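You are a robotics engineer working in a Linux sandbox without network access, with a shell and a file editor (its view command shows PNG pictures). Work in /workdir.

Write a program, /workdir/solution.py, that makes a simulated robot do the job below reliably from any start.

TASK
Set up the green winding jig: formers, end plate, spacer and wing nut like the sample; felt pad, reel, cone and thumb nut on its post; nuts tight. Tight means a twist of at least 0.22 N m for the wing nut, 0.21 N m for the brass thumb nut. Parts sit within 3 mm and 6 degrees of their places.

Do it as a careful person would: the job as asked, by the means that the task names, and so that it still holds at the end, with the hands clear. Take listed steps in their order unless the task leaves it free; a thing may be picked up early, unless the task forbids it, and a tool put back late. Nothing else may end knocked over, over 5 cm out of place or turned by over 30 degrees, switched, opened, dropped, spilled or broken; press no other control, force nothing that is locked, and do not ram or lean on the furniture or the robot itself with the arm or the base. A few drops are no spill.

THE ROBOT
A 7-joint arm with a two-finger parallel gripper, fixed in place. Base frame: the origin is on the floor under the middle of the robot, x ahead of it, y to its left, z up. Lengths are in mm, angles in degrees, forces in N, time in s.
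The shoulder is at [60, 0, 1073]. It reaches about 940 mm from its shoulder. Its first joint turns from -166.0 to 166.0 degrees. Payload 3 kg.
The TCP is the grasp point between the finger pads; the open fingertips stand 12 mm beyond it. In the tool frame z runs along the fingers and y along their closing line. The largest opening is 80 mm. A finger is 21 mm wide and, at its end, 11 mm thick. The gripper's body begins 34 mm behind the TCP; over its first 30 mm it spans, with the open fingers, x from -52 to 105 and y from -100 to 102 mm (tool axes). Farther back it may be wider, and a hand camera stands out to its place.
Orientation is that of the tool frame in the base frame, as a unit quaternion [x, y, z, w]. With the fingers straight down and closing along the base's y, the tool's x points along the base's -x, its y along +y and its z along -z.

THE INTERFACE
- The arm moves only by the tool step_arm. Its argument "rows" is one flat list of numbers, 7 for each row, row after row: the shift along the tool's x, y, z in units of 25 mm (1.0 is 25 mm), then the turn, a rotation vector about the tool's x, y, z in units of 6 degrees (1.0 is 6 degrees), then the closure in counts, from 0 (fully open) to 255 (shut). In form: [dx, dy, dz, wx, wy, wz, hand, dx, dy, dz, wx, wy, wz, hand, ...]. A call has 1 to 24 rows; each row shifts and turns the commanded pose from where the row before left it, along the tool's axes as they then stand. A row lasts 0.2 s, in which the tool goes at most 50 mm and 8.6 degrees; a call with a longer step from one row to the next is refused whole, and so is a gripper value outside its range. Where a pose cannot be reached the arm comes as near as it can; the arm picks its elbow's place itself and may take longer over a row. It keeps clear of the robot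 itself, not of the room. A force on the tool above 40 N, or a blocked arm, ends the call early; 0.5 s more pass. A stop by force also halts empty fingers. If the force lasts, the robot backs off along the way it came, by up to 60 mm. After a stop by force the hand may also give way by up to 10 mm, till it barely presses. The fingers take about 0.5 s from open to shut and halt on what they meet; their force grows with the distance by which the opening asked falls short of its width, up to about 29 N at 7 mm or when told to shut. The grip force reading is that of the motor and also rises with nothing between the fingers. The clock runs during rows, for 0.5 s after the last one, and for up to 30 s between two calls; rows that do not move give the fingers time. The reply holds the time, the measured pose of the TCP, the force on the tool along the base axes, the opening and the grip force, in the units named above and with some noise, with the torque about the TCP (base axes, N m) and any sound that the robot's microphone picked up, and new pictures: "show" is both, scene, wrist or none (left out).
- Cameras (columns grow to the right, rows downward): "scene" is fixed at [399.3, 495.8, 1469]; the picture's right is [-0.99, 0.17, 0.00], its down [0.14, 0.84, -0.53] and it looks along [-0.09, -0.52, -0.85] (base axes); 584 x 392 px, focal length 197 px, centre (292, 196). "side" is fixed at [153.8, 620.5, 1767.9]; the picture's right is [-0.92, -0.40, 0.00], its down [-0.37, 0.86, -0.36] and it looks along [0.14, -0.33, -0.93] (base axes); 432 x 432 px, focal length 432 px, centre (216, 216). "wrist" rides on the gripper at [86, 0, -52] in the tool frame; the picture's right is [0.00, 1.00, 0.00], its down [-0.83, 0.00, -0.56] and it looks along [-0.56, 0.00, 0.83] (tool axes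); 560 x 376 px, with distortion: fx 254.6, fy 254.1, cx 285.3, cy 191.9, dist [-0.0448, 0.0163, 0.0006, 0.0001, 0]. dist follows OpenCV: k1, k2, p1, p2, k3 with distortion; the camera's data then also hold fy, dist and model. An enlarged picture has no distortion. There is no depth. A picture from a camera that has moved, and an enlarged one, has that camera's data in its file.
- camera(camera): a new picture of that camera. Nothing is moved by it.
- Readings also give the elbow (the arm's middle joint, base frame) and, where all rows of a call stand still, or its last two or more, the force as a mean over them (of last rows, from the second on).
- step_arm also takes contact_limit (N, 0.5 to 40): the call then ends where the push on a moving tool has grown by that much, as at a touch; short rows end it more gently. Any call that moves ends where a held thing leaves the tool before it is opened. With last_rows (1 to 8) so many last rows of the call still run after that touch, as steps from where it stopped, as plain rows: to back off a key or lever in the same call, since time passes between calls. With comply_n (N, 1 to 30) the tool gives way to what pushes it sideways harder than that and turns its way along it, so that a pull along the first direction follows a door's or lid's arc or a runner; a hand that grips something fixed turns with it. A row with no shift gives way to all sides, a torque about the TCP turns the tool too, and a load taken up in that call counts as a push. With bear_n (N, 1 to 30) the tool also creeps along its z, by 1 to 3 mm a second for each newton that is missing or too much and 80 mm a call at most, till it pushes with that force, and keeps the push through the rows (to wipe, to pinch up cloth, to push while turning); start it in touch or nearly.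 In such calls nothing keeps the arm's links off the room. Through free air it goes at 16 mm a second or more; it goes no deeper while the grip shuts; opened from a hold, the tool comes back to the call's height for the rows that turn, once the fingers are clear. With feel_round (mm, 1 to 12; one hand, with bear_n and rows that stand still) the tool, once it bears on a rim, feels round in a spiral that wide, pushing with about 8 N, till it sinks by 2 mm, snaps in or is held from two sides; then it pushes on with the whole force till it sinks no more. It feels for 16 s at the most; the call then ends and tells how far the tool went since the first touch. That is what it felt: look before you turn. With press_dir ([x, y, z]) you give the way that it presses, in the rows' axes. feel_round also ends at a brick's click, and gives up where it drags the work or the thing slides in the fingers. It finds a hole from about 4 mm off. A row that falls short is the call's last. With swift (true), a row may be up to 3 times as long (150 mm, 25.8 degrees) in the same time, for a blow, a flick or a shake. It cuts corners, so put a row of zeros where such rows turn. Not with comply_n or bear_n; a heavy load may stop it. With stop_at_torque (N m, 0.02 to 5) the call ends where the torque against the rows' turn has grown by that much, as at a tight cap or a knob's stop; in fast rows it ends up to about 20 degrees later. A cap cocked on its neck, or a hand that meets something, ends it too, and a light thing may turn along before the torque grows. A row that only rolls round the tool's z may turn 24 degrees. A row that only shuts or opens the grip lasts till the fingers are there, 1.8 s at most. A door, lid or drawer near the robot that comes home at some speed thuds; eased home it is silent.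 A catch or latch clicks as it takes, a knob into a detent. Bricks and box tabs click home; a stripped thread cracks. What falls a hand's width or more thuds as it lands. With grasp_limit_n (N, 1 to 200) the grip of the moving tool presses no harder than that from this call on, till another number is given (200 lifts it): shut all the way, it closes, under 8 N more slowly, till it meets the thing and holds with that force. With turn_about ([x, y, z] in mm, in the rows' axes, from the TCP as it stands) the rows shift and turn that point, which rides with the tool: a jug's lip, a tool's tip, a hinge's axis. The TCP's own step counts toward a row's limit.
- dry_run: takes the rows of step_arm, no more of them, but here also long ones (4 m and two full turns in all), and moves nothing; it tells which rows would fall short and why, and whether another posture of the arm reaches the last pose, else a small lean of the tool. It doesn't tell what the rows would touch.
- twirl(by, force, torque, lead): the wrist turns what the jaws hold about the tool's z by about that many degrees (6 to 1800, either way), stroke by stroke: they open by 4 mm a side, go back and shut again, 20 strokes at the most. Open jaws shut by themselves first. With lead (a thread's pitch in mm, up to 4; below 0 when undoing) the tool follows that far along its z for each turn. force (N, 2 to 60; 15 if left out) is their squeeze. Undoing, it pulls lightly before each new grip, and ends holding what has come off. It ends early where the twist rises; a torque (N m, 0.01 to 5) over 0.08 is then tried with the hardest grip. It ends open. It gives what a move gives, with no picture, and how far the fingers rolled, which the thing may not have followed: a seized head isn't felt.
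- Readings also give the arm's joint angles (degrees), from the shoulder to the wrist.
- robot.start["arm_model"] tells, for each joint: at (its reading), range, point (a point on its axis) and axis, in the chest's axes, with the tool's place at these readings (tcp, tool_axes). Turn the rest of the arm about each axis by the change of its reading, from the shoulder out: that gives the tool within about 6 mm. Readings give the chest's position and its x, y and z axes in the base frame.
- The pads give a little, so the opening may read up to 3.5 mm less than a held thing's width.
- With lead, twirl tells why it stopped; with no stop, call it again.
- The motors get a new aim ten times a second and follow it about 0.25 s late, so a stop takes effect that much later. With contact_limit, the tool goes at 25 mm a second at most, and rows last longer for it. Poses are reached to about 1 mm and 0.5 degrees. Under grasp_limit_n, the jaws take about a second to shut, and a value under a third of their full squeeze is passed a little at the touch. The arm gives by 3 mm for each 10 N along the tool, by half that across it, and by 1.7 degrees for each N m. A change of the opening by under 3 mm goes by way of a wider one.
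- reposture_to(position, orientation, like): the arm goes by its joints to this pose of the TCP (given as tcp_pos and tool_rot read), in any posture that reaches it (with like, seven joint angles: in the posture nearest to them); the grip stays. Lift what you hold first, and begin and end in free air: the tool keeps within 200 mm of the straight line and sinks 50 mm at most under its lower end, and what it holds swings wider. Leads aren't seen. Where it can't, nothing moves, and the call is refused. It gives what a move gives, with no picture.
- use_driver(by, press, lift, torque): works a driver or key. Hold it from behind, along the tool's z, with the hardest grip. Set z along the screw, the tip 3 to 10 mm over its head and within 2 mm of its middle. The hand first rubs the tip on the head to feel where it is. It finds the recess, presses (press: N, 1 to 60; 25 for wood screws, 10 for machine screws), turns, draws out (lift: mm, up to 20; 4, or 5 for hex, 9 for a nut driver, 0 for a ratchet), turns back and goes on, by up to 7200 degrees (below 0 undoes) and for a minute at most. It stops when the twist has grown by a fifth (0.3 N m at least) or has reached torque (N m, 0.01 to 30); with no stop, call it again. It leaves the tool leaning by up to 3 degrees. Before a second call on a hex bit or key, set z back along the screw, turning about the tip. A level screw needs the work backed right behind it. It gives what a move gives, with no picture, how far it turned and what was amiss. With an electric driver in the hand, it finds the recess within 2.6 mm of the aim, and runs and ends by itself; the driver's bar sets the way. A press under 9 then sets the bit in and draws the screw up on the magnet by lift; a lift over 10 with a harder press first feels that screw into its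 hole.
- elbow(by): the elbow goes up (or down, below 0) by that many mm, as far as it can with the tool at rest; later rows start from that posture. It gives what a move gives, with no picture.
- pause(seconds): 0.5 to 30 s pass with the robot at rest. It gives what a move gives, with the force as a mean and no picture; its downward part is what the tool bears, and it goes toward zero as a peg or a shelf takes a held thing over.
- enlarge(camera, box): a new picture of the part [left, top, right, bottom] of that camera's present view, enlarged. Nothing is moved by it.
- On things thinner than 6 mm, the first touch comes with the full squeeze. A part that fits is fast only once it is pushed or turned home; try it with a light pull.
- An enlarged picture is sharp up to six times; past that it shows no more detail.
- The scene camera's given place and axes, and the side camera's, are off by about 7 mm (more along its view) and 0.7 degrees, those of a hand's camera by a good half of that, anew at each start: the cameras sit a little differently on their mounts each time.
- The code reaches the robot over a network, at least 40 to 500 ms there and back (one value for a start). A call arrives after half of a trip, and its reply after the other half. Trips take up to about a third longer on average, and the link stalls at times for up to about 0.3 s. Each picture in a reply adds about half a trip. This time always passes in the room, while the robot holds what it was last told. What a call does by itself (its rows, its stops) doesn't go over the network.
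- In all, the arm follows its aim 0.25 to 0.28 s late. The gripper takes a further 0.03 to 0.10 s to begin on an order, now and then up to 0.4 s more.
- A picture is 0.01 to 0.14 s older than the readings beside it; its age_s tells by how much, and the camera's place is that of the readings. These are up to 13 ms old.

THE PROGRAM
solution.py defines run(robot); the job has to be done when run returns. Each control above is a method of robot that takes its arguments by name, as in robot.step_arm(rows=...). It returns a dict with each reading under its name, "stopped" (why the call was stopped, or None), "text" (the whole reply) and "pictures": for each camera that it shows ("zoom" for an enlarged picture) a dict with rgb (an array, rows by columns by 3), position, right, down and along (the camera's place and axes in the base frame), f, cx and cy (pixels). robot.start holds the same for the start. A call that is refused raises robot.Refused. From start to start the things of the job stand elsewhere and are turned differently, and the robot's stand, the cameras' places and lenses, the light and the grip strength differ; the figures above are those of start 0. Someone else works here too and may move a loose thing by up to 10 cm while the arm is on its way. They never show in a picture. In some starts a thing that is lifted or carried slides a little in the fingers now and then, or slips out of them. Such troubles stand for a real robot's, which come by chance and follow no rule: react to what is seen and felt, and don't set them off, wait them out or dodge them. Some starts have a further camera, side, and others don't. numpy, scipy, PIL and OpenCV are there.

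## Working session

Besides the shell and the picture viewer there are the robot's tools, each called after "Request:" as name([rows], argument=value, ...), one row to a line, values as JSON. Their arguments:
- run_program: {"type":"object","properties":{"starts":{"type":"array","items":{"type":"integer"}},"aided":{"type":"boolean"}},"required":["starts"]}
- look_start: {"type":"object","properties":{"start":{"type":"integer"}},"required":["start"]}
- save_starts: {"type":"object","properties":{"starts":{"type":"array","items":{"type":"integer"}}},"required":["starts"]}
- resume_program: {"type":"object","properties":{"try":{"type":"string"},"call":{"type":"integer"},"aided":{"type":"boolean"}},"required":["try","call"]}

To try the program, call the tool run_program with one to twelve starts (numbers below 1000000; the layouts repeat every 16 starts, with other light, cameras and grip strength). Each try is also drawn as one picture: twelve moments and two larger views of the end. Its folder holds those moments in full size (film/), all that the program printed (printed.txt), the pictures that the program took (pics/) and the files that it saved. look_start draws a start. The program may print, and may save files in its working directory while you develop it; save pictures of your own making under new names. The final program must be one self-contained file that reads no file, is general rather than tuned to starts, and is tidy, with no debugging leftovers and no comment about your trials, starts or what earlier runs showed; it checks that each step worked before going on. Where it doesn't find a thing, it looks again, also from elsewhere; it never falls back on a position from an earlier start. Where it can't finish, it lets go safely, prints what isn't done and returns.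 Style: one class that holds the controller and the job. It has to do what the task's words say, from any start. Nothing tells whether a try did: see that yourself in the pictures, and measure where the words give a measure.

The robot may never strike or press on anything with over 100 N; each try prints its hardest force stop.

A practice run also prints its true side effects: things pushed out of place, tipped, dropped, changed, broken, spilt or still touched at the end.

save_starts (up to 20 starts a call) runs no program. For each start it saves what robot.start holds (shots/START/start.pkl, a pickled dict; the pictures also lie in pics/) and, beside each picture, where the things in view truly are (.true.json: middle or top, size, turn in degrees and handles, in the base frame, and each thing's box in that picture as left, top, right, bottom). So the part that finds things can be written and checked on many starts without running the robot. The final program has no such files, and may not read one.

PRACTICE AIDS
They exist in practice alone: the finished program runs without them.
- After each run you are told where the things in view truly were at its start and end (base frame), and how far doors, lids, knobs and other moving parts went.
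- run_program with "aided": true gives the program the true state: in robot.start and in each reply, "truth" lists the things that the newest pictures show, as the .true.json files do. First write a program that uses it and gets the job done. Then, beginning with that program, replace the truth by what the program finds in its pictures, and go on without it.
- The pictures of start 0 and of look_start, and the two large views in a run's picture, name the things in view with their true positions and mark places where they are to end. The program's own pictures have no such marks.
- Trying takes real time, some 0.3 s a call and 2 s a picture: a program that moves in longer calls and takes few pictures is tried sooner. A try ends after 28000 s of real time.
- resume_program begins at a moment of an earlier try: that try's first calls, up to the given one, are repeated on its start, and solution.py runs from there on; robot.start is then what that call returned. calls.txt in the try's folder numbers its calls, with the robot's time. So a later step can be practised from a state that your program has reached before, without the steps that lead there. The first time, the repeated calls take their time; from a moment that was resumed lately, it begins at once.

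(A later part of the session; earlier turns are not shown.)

View /workdir/tmp/side0.png

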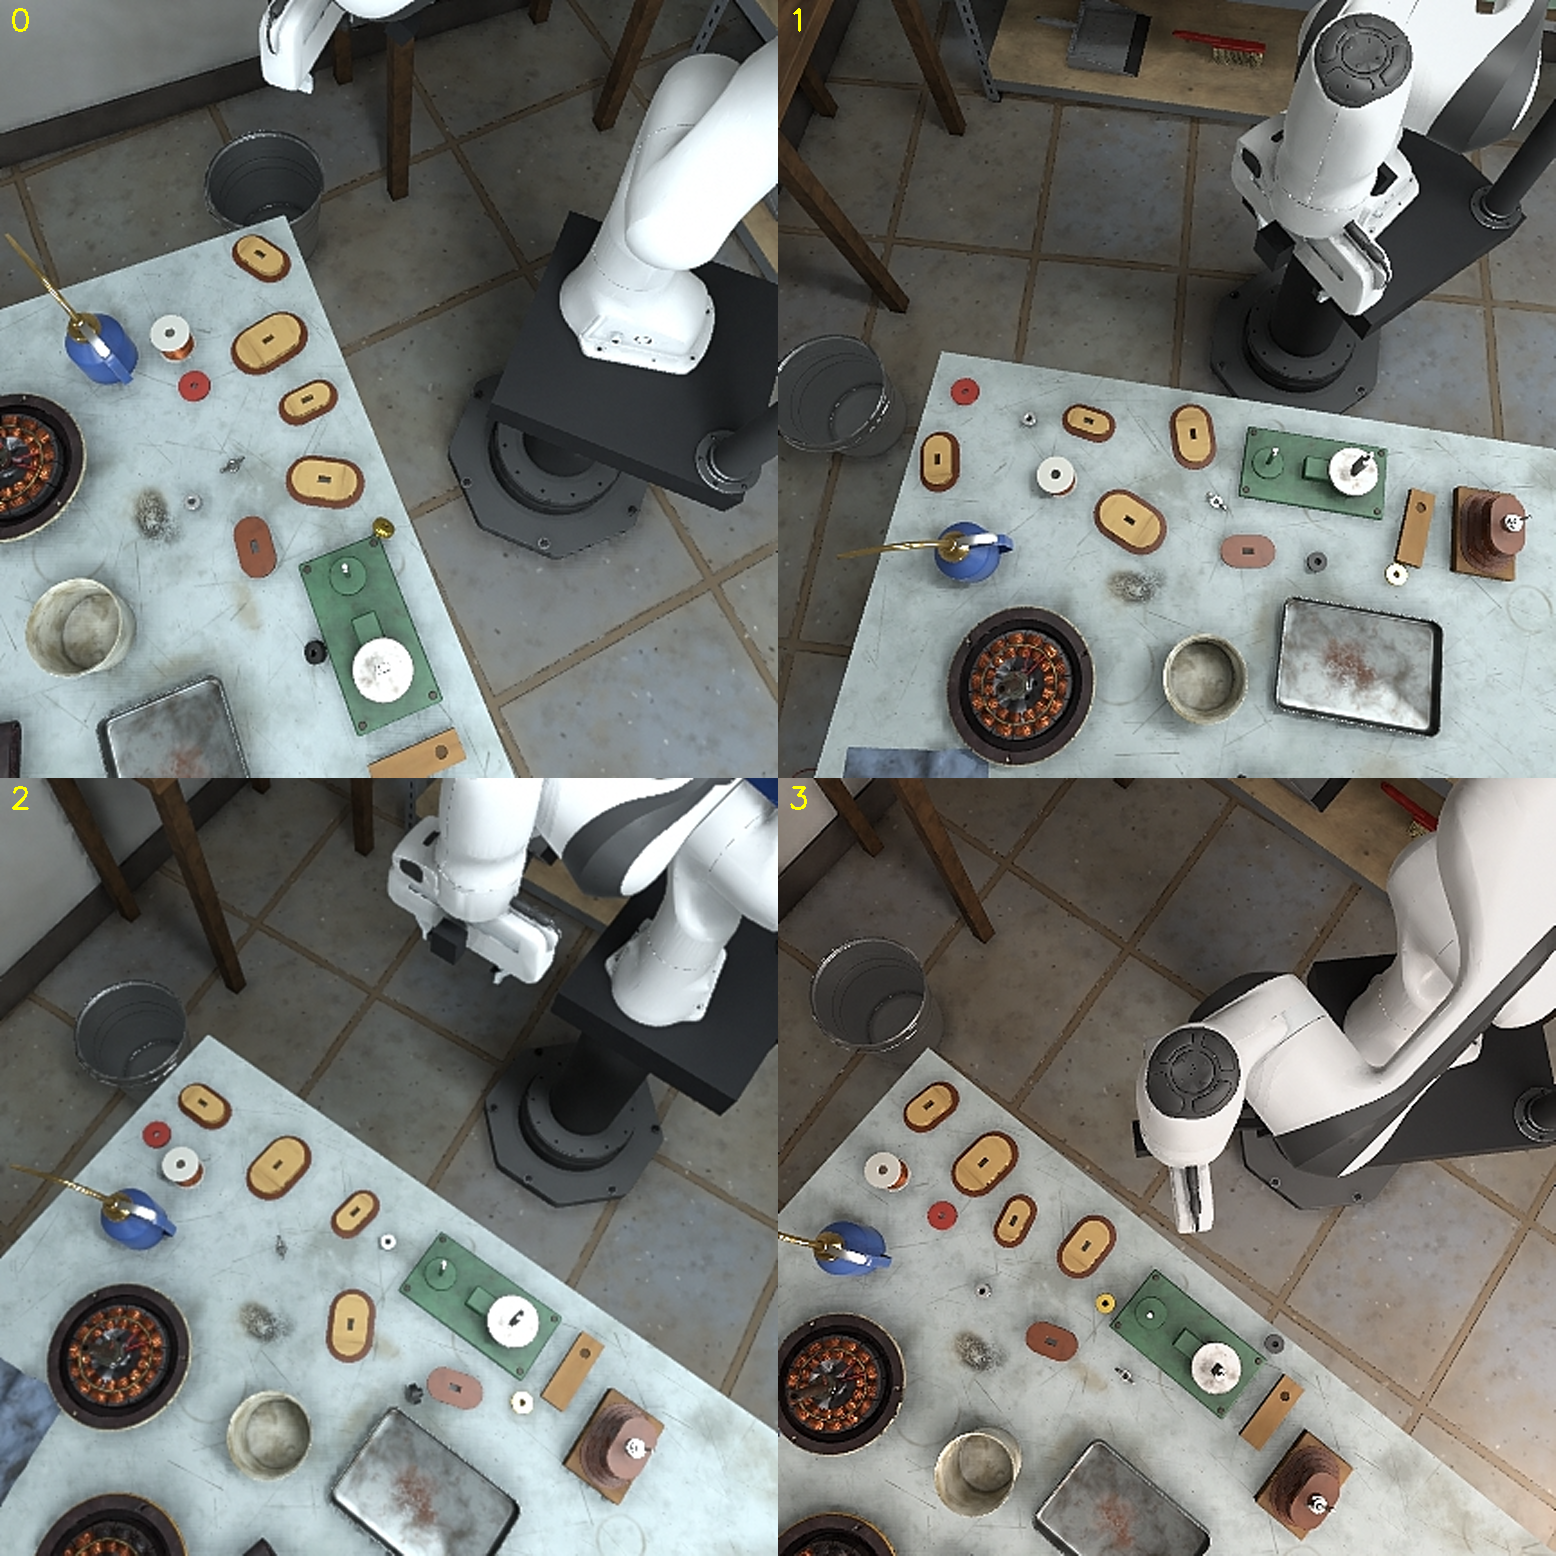

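View /workdir/tmp/side1.png

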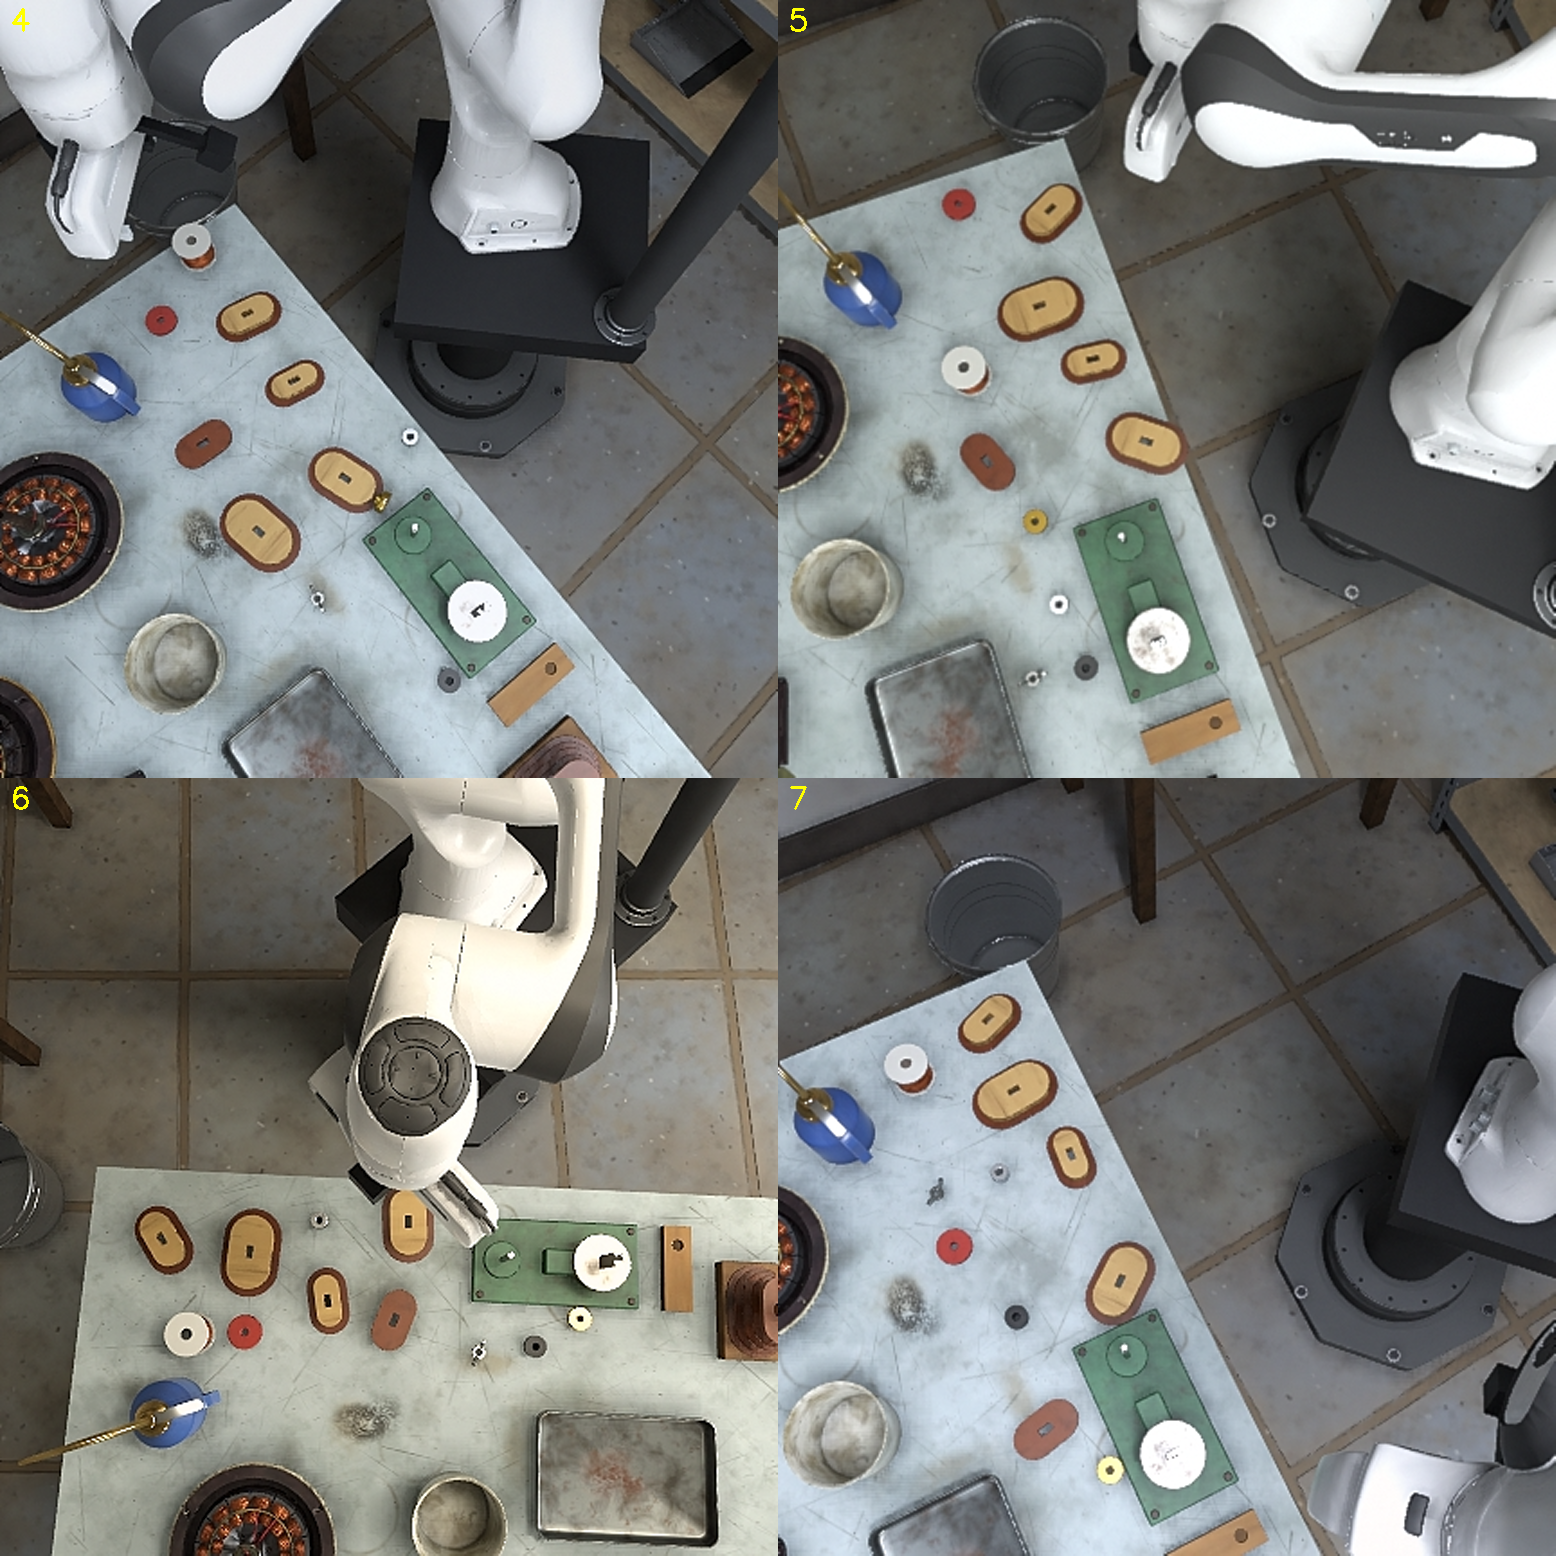

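View /workdir/tmp/side2.png

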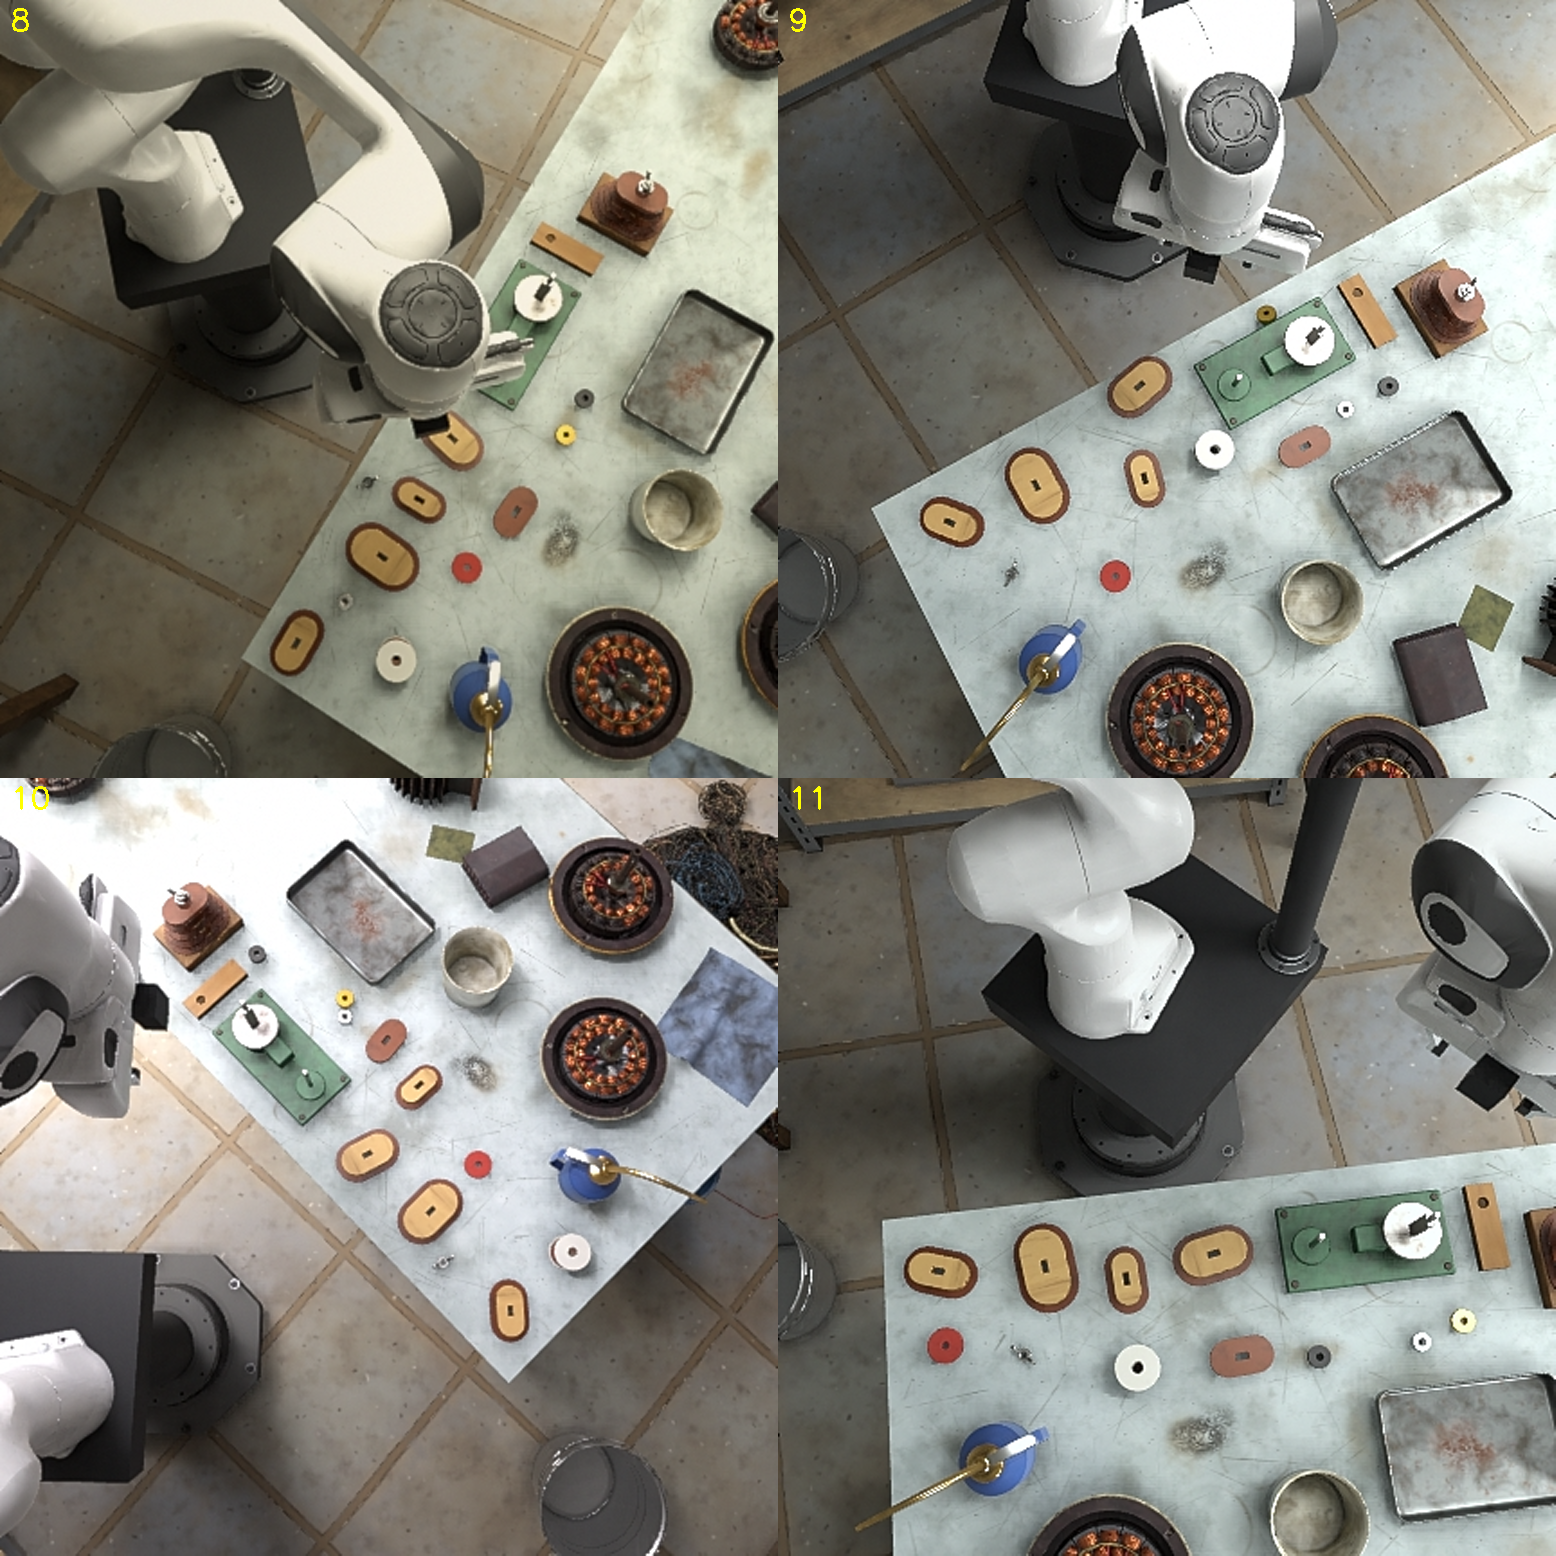

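View /workdir/tmp/side3.png

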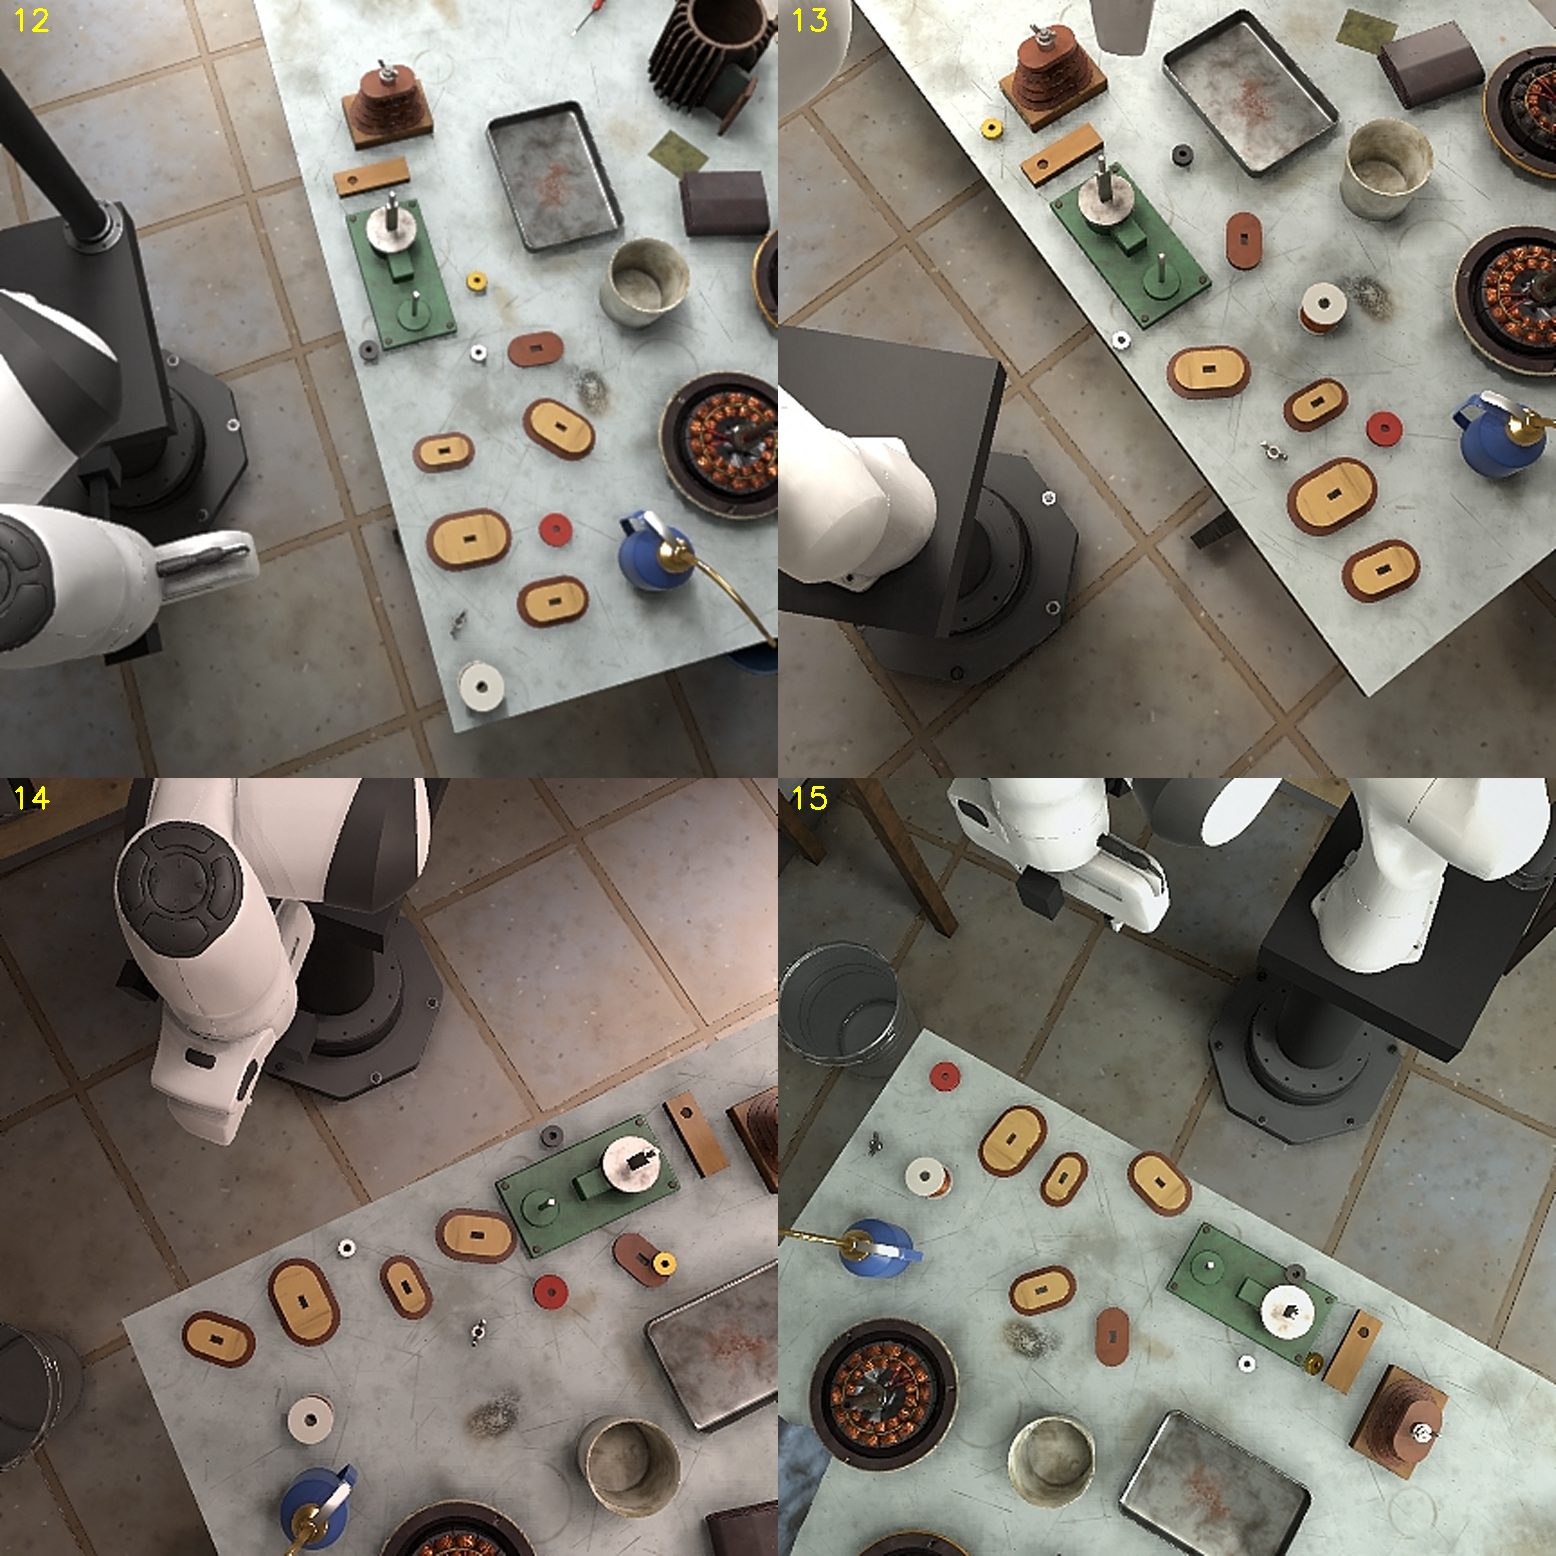

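```bash
cd /workdir; cat > devlib.py <<'EOF'
import numpy as np, pickle, json
from scipy.spatial.transform import Rotation as Rot
def down(yaw, lean=0.0):
    """fingers down; tool x points along base direction yaw (deg). lean: turn about tool y"""
    a=np.radians(yaw)
    x=np.array([np.cos(a),np.sin(a),0]); z=np.array([0,0,-1.0])
    return np.column_stack([x,np.cross(z,x),z])@Rot.from_euler('y',lean,degrees=True).as_matrix()
class Dev:
    def __init__(s,robot):
        s.r=robot; s.last=robot.start; s.hand=0 if robot.start['width']>79 else 255; s.n=0; s.sync()
    def sync(s):
        s.p=np.array(s.last['tcp_pos'],float); s.R=Rot.from_quat(s.last['tool_rot']).as_matrix()
    def rows_to(s,p,R,step=45,turn=8,p0=None,R0=None):
        p0=s.p if p0 is None else p0; R0=s.R if R0 is None else R0
        rv=Rot.from_matrix(R0.T@R).as_rotvec(); d=np.array(p)-p0
        n=max(1,int(np.ceil(max(np.linalg.norm(d)/step,np.degrees(np.linalg.norm(rv))/turn))))
        rows=[]
        for i in range(n):
            Ri=R0@Rot.from_rotvec(rv*i/n).as_matrix()
            rows.append(list(Ri.T@d/n/25)+list(np.degrees(rv)/n/6)+[s.hand])
        return rows
    def send(s,rows,show='none',**k):
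        for i in range(0,len(rows),24):
            s.last=s.r.step_arm(rows=[float(v) for r in rows[i:i+24] for v in r],show=show if i+24>=len(rows) else 'none',**k)
            if s.last['stopped']: break
        s.sync(); return s.last
    def go(s,p,R=None,step=45,turn=8,show='none',settle=0,**k):
        R=s.R if R is None else R
        r=s.send(s.rows_to(p,R,step,turn)+[[0]*6+[s.hand]]*settle,show,**k)
        print('go',np.round(p,1),'err',np.round(s.p-p,2),np.round(np.degrees(Rot.from_matrix(s.R@R.T).as_rotvec()),2),'F',r['ft_force'],'T',r['torque'],'w',r['width'],r['finger_force'],'t',r['clock'],r['stopped'],r['joint angles'])
        return r
    def grip(s,h,**k):
        s.hand=h; r=s.send([[0]*6+[h]],**k); print('grip',h,r['width'],r['finger_force'],r['stopped'],r['clock']); return r
    def save(s,name,r):
        pickle.dump(r,open(name+'.pkl','wb'))
def ray(c,u,v):
    d=np.array(c['right'])*(u-c['cx'])/c['f']+np.array(c['down'])*(v-c['cy'])/c['f']+np.array(c['along'])
    return np.array(c['position']),d
def onz(c,u,v,z):
    o,d=ray(c,u,v); return o+d*(z-o[2])/d[2]
EOF
python3 -c "
from devlib import *
s=pickle.load(open('shots/1/start.pkl','rb'))['pictures']['side']
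for n,(u,v,z) in dict(sp=(1353,470,820),post=(1268,463,780),holder=(1413,527,776),sample=(1484,533,776)).items():
  print(n,onz(s,(u-778)/1.8,v/1.8,z))
"
cat > solution.py <<'EOF'
import sys,os
print(os.getcwd(), os.listdir('.'), sys.path)
def run(robot):
    print([a for a in dir(robot) if not a.startswith('_')])
    print(robot.start.get('truth'))
    import devlib
EOF
```

```text
sp [370.00681429 385.81558826 820.        ]
post [453.04674805 301.98987996 780.        ]
holder [338.3346731  500.21821734 776.        ]
sample [259.68881409 566.83739178 776.        ]
```

Request:
run_program(starts=[1], aided=true)

```text
start 1: the program crashed; ended at 0 s after 0 calls; force stops 0; side effects: none; picture: runs/003_start1/film.png
truly, at the start (base frame, mm): largest former middle [677.0, 255.0, 767.0], turned 21.0 degrees; large former middle [523.0, 203.0, 767.0], turned 152.0 degrees; small former middle [863.0, 11.0, 767.0], turned -29.0 degrees; smallest former middle [643.0, 92.0, 767.0], turned -144.0 degrees; end plate middle [561.0, 391.0, 765.0], turned 55.0 degrees; aluminium spacer middle [715.0, 36.0, 768.0], turned -93.0 degrees; red felt pad middle [774.0, -64.0, 764.0], turned -4.0 degrees; copper reel middle [729.0, 142.0, 782.0], turned -55.0 degrees; black cone middle [489.0, 461.0, 768.0], turned 13.0 degrees; wing nut middle [555.0, 306.0, 768.0], turned 103.0 degrees; brass thumb nut middle [408.0, 540.0, 767.0], turned 96.0 degrees
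truly, at the end (base frame, mm): largest former middle [677.0, 255.0, 767.0], turned 21.0 degrees; large former middle [523.0, 203.0, 767.0], turned 152.0 degrees; small former middle [863.0, 11.0, 767.0], turned -29.0 degrees; smallest former middle [643.0, 92.0, 767.0], turned -144.0 degrees; end plate middle [561.0, 391.0, 765.0], turned 55.0 degrees; aluminium spacer middle [715.0, 36.0, 768.0], turned -93.0 degrees; red felt pad middle [774.0, -64.0, 764.0], turned -4.0 degrees; copper reel middle [729.0, 142.0, 782.0], turned -55.0 degrees; black cone middle [489.0, 461.0, 768.0], turned 13.0 degrees; wing nut middle [555.0, 306.0, 768.0], turned 103.0 degrees; brass thumb nut middle [408.0, 540.0, 767.0], turned 96.0 degrees
['Refused', 'start']
[{'name': 'largest former', 'centre': [677.0, 255.0, 767.0], 'size': [76.0, 116.0, 15.0], 'yaw': 21.0, 'tilt': 0, 'foot_top_z': [760.0, 775.0]}, {'name': 'large former', 'centre': [523.0, 203.0, 767.0], 'size': [68.0, 106.0, 15.0], 'yaw': 152.0, 'tilt': 0, 'foot_top_z': [760.0, 775.0]}, {'name': 'small former', 'centre': [863.0, 11.0, 767.0], 'size': [60.0, 96.0, 15.0], 'yaw': -29.0, 'tilt': 0, 'foot_top_z': [760.0, 775.0]}, {'name': 'smallest former', 'centre': [643.0, 92.0, 767.0], 'size': [52.0, 86.0, 15.0], 'yaw': -144.0, 'tilt': 0, 'foot_top_z': [760.0, 775.0]}, {'name': 'end plate', 'centre': [561.0, 391.0, 765.0], 'size': [46.0, 80.0, 10.0], 'yaw': 55.0, 'tilt': 0, 'foot_top_z': [760.0, 770.0]}, {'name': 'aluminium spacer', 'centre': [715.0, 36.0, 768.0], 'size': [22.0, 22.0, 16.0], 'yaw': -93.0, 'tilt': 0, 'foot_top_z': [760.0, 776.0]}, {'name': 'red felt pad', 'centre': [774.0, -64.0, 764.0], 'size': [44.0, 44.0, 8.0], 'yaw': -4.0, 'tilt': 0, 'foot_top_z': [760.0, 768.0]}, {'name': 'copper reel', 'centre': [729.0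, 142.0, 782.0], 'size': [54.0, 54.0, 44.0], 'yaw': -55.0, 'tilt': 0, 'foot_top_z': [760.0, 804.0]}, {'name': 'black cone', 'centre': [489.0, 461.0, 768.0], 'size': [28.0, 28.0, 16.0], 'yaw': 13.0, 'tilt': 0, 'foot_top_z': [760.0, 776.0]}, {'name': 'wing nut', 'centre': [555.0, 306.0, 768.0], 'size': [37.0, 17.0, 17.0], 'yaw': 103.0, 'tilt': 0, 'foot_top_z': [760.0, 777.0]}, {'name': 'brass thumb nut', 'centre': [408.0, 540.0, 767.0], 'size': [30.0, 30.0, 14.0], 'yaw': 96.0, 'tilt': 0, 'foot_top_z': [760.0, 774.0]}]
Traceback (most recent call last):
  File "solution.py", line 6, in run
    import devlib
ModuleNotFoundError: No module named 'devlib'
```

```bash
cd /workdir; cat >> devlib.py <<'EOF'
CAM=np.array([86,0,-52.]); ALONG=np.array([-0.5624,0,0.8269])
def look_pose(t,dist,yaw,lean=0):
    R=down(yaw,lean); c=np.array(t,float)-R@ALONG*dist
    return c-R@CAM,R
def project(c,P):
    d=np.atleast_2d(P)-np.array(c['position'])
    x,y,z=d@np.array(c['right']),d@np.array(c['down']),d@np.array(c['along'])
    x,y=x/z,y/z
    if 'dist' in c and c['dist'] is not None:
        k1,k2,p1,p2,k3=c['dist']; r2=x*x+y*y; g=1+k1*r2+k2*r2*r2+k3*r2**3
        x,y=x*g+2*p1*x*y+p2*(r2+2*x*x),y*g+p1*(r2+2*y*y)+2*p2*x*y
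    return np.stack([c['f']*x+c['cx'],c.get('fy',c['f'])*y+c['cy']],-1)
def zoom(d,t,half,name=None):
    c=d.r.camera(camera='wrist')['pictures']['wrist']
    u,v=project(c,t)[0]; h=half*c['f']/np.linalg.norm(np.array(t)-c['position'])
    r=d.r.enlarge(camera='wrist',box=[int(max(0,u-h)),int(max(0,v-h)),int(min(560,u+h)),int(min(376,v+h))])
    z=r['pictures']['zoom']; print(name,z['rgb'].shape,{k:v for k,v in z.items() if k!='rgb'})
    if name: pickle.dump(dict(full=c,zoom=z,truth=r.get('truth'),p=d.p,R=d.R),open(name+'.pkl','wb'))
    return r
EOF
cat > solution.py <<'EOF'
import sys; sys.path.insert(0,'/workdir')
from devlib import *
def run(robot):
    d=Dev(robot)
    sp=[370,386,850]; post=[453,302,810]; sam=[260,567,830]; hol=[338,500,776]
    d.go([d.p[0],d.p[1],1100])
    for name,t,half,dist,yaw,lean in [('jig',[410,345,820],140,330,225,34),('sp1',sp,75,260,225,0),('sp2',sp,75,260,225,-30),('post',post,60,240,225,-20),('sam',sam,85,270,245,-30),('sam2',sam,85,270,245,30),('hol',hol,60,270,235,20)]:
        p,R=look_pose(t,dist,yaw,lean)
        print(name,p)
        d.go(p,R,settle=1)
        r=zoom(d,t,half,name); print([ (t['name'],t['centre'],t['size']) for t in r.get('truth',[])])
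    print(r['text'])
EOF
python3 -c "
from devlib import *
sp=[370,386,850]; post=[453,302,810]; sam=[260,567,830]; hol=[338,500,776]
for name,t,half,dist,yaw,lean in [('jig',[410,345,820],140,330,225,34),('sp1',sp,75,260,225,0),('sp2',sp,75,260,225,-30),('post',post,60,240,225,-20),('sam',sam,85,270,245,-30),('sam2',sam,85,270,245,30),('hol',hol,60,270,235,20)]:
  p,R=look_pose(t,dist,yaw,lean); print(name,p,R@ALONG,R[:,2])
"
```

```text
jig [ 438.9541425   373.9541425  1058.80647156] [ 0.00272527  0.00272527 -1.00002126] [-0.39540909 -0.39540909 -0.82903757]
sp1 [ 327.41520121  343.41520121 1012.994     ] [ 0.39767685  0.39767685 -0.8269    ] [ 0.  0. -1.]
sp2 [275.49340109 291.49340109 961.04494466] [ 0.63675156  0.63675156 -0.43491641] [ 0.35355339  0.35355339 -0.8660254 ]
post [385.03764236 234.03764236 930.87284393] [ 0.57367544  0.57367544 -0.5846797 ] [ 0.24184476  0.24184476 -0.93969262]
sam [199.71031809 437.7083599  945.39410873] [ 0.38056888  0.8161326  -0.43491641] [ 0.21130913  0.45315389 -0.8660254 ]
sam2 [ 272.08918945  592.92535044 1011.24210873] [ 0.03110584  0.06670669 -0.99731641] [-0.21130913 -0.45315389 -0.8660254 ]
hol [336.10634664 497.29558272 959.45591971] [ 0.14090862  0.20123836 -0.96938396] [-0.19617469 -0.2801665  -0.93969262]
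```

Request:
run_program(starts=[1], aided=true)

```text
start 1: the program ran to its end; ended at 19 s after 22 calls; force stops 0; side effects: none; picture: runs/004_start1/film.png
truly, at the start (base frame, mm): largest former middle [677.0, 255.0, 767.0], turned 21.0 degrees; large former middle [523.0, 203.0, 767.0], turned 152.0 degrees; small former middle [863.0, 11.0, 767.0], turned -29.0 degrees; smallest former middle [643.0, 92.0, 767.0], turned -144.0 degrees; end plate middle [561.0, 391.0, 765.0], turned 55.0 degrees; aluminium spacer middle [715.0, 36.0, 768.0], turned -93.0 degrees; red felt pad middle [774.0, -64.0, 764.0], turned -4.0 degrees; copper reel middle [729.0, 142.0, 782.0], turned -55.0 degrees; black cone middle [489.0, 461.0, 768.0], turned 13.0 degrees; wing nut middle [555.0, 306.0, 768.0], turned 103.0 degrees; brass thumb nut middle [408.0, 540.0, 767.0], turned 96.0 degrees
truly, at the end (base frame, mm): largest former middle [677.0, 255.0, 767.0], turned 21.0 degrees; large former middle [523.0, 203.0, 767.0], turned 152.0 degrees; small former middle [863.0, 11.0, 767.0], turned -29.0 degrees; smallest former middle [643.0, 92.0, 767.0], turned -144.0 degrees; end plate middle [561.0, 391.0, 765.0], turned 55.0 degrees; aluminium spacer middle [715.0, 36.0, 768.0], turned -93.0 degrees; red felt pad middle [774.0, -64.0, 764.0], turned -4.0 degrees; copper reel middle [729.0, 142.0, 782.0], turned -55.0 degrees; black cone middle [489.0, 461.0, 768.0], turned 13.0 degrees; wing nut middle [555.0, 306.0, 768.0], turned 103.0 degrees; brass thumb nut middle [408.0, 540.0, 767.0], turned 96.0 degrees; cone holder middle [340.0, 506.0, 768.0], turned 37.0 degrees; sample former set middle [265.0, 569.0, 823.0], turned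 -45.0 degrees; parts tray middle [530.0, 601.0, 772.0], turned 135.0 degrees; plastic tub middle [714.0, 488.0, 803.0], turned 135.0 degrees
rray([0.414 , 0.9073, 0.073 ]), 'along': array([ 0.0284,  0.0674, -0.9974]), 'f': 587.4, 'cx': 279.4, 'cy': 186.4, 'age_s': 0.096}
[('largest former', [677.0, 255.0, 767.0], [76.0, 116.0, 15.0]), ('large former', [523.0, 203.0, 767.0], [68.0, 106.0, 15.0]), ('small former', [863.0, 11.0, 767.0], [60.0, 96.0, 15.0]), ('smallest former', [643.0, 92.0, 767.0], [52.0, 86.0, 15.0]), ('end plate', [561.0, 391.0, 765.0], [46.0, 80.0, 10.0]), ('aluminium spacer', [715.0, 36.0, 768.0], [22.0, 22.0, 16.0]), ('red felt pad', [774.0, -64.0, 764.0], [44.0, 44.0, 8.0]), ('copper reel', [729.0, 142.0, 782.0], [54.0, 54.0, 44.0]), ('black cone', [489.0, 461.0, 768.0], [28.0, 28.0, 16.0]), ('wing nut', [555.0, 306.0, 768.0], [37.0, 17.0, 17.0]), ('brass thumb nut', [408.0, 540.0, 767.0], [30.0, 30.0, 14.0]), ('sample former set', [265.0, 569.0, 823.0], [84.0, 124.0, 127.0]), ('cone holder', [340.0, 506.0, 768.0], [110.0, 36.0, 16.0]), ('parts tray', [530.0, 601.0, 772.0], [220.0, 150.0, 25.0]), ('charred stator', [16.0, 865.0, 832.0], [135.0, 135.0, 145.0])]
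hol [336.10634664 497.29558272 959.45591971]
go [336.1 497.3 959.5] err [ 0.59 -0.2   2.04] [ 0.05 -0.12 -0.19] F [0.0, -1.3, 0.4] T [0.02, 0.0, -0.03] w 80.0 0.1 t 18.7 None [-69.1, -37.9, 119.1, 101.3, 30.9, 82.5, -15.4]
hol (375, 560, 3) {'position': array([ 301.2,  446.2, 1040.6]), 'right': array([-0.8177,  0.5756, -0.0015]), 'down': array([0.5574, 0.7925, 0.2473]), 'along': array([ 0.1434,  0.2014, -0.969 ]), 'f': 848.8, 'cx': 277.5, 'cy': 197.5, 'age_s': 0.101}
[('largest former', [677.0, 255.0, 767.0], [76.0, 116.0, 15.0]), ('large former', [523.0, 203.0, 767.0], [68.0, 106.0, 15.0]), ('small former', [863.0, 11.0, 767.0], [60.0, 96.0, 15.0]), ('smallest former', [643.0, 92.0, 767.0], [52.0, 86.0, 15.0]), ('end plate', [561.0, 391.0, 765.0], [46.0, 80.0, 10.0]), ('aluminium spacer', [715.0, 36.0, 768.0], [22.0, 22.0, 16.0]), ('red felt pad', [774.0, -64.0, 764.0], [44.0, 44.0, 8.0]), ('copper reel', [729.0, 142.0, 782.0], [54.0, 54.0, 44.0]), ('black cone', [489.0, 461.0, 768.0], [28.0, 28.0, 16.0]), ('wing nut', [555.0, 306.0, 768.0], [37.0, 17.0, 17.0]), ('brass thumb nut', [408.0, 540.0, 767.0], [30.0, 30.0, 14.0]), ('cone holder', [340.0, 506.0, 768.0], [110.0, 36.0, 16.0]), ('sample former set', [265.0, 569.0, 823.0], [84.0, 124.0, 127.0]), ('parts tray', [530.0, 601.0, 772.0], [220.0, 150.0, 25.0]), ('plastic tub', [714.0, 488.0, 803.0], [108.0, 105.0, 87.0])]
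3.33 times; it has an f, cx and cy of its own
```

```bash
cd /workdir; grep -E "^go" runs/004_start1/printed.txt; ls runs/004_start1 runs/004_start1/pics; cat > mont.py <<'EOF'
import sys,cv2,numpy as np
def mont(ims,out,cols=3,scale=1.0,labels=None):
    ims=[cv2.resize(i,None,fx=scale,fy=scale,interpolation=cv2.INTER_CUBIC) if scale!=1 else i.copy() for i in ims]
    h=max(i.shape[0] for i in ims); w=max(i.shape[1] for i in ims)
    rows=(len(ims)+cols-1)//cols
    M=np.zeros((rows*h,cols*w,3),np.uint8)
    for k,i in enumerate(ims):
        i=np.ascontiguousarray(i)
        if labels: cv2.putText(i,str(labels[k]),(4,16),0,0.5,(0,255,255),1)
        M[k//cols*h:k//cols*h+i.shape[0],k%cols*w:k%cols*w+i.shape[1]]=i
    cv2.imwrite(out,M)
if __name__=='__main__':
    out,cols,scale=sys.argv[1],int(sys.argv[2]),float(sys.argv[3])
    mont([cv2.imread(f) for f in sys.argv[4:]],out,cols,scale,[f.split('/')[-1] for f in sys.argv[4:]])
EOF
python3 mont.py tmp/m.png 3 1 runs/004_start1/pics/*zoom*.png
```

```text
go [ 387.3  185.4 1100. ] err [0.6 0.2 0.3] [-0.    0.11 -0.  ] F [0.9, -0.2, -0.7] T [0.0, 0.0, -0.02] w 80.0 0.0 t 1.1 None [26.9, -31.7, 2.3, 145.3, 1.3, 66.6, 28.4]
go [ 439.   374.  1058.8] err [-1.05  0.05 -1.01] [-0.19 -0.23 -0.04] F [-0.2, -0.7, -0.1] T [0.01, -0.01, -0.01] w 80.0 0.0 t 3.4 None [36.7, 20.5, 9.6, 91.0, -2.7, 102.8, 2.0]
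go [ 327.4  343.4 1013. ] err [ 0.38 -0.22  1.01] [ 0.15 -0.06 -0.08] F [-0.1, 0.6, -0.8] T [-0.04, 0.01, 0.06] w 80.0 0.0 t 5.9 None [38.7, -15.6, 13.2, 144.4, 4.6, 50.7, 3.6]
go [275.5 291.5 961. ] err [ 0.41 -0.69  1.06] [0.31 0.22 0.42] F [-0.1, 0.1, 0.5] T [0.03, 0.0, 0.0] w 80.0 0.1 t 8.5 None [28.1, -31.9, 46.1, 172.4, 68.7, 8.9, -36.6]
go [385.  234.  930.9] err [-0.54 -1.14  0.13] [-0.28  0.1  -0.43] F [-0.8, -0.2, 0.2] T [-0.03, -0.01, 0.0] w 80.0 0.0 t 10.6 None [6.7, -17.1, 37.9, 164.3, 47.8, 13.8, -44.7]
go [199.7 437.7 945.4] err [-0.81  1.69  0.21] [ 0.21 -0.08 -0.12] F [-0.6, -0.5, 0.3] T [0.0, 0.0, 0.04] w 80.0 0.2 t 13.6 None [21.5, -8.9, 63.1, 157.8, 49.8, -3.3, -29.1]
go [ 272.1  592.9 1011.2] err [ 0.01 -1.23 -2.24] [-0.1   0.13  0.45] F [0.1, 0.3, 0.7] T [0.02, 0.0, -0.01] w 80.0 0.1 t 16.7 None [-80.4, -50.1, 129.3, 65.8, 31.0, 109.1, -12.3]
go [336.1 497.3 959.5] err [ 0.59 -0.2   2.04] [ 0.05 -0.12 -0.19] F [0.0, -1.3, 0.4] T [0.02, 0.0, -0.03] w 80.0 0.1 t 18.7 None [-69.1, -37.9, 119.1, 101.3, 30.9, 82.5, -15.4]
runs/004_start1:
calls.txt
film
film.png
hol.pkl
jig.pkl
pics
post.pkl
printed.txt
sam.pkl
sam2.pkl
solution.py
sp1.pkl
sp2.pkl

runs/004_start1/pics:
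000_scene.json
000_scene.png
000_side.json
000_side.png
000_wrist.json
000_wrist.png
003_wrist.json
003_wrist.png
004_zoom.json
004_zoom.png
007_wrist.json
007_wrist.png
008_zoom.json
008_zoom.png
010_wrist.json
010_wrist.png
011_zoom.json
011_zoom.png
013_wrist.json
013_wrist.png
014_zoom.json
014_zoom.png
017_wrist.json
017_wrist.png
018_zoom.json
018_zoom.png
021_wrist.json
021_wrist.png
022_zoom.json
022_zoom.png
024_wrist.json
024_wrist.png
025_zoom.json
025_zoom.png
```

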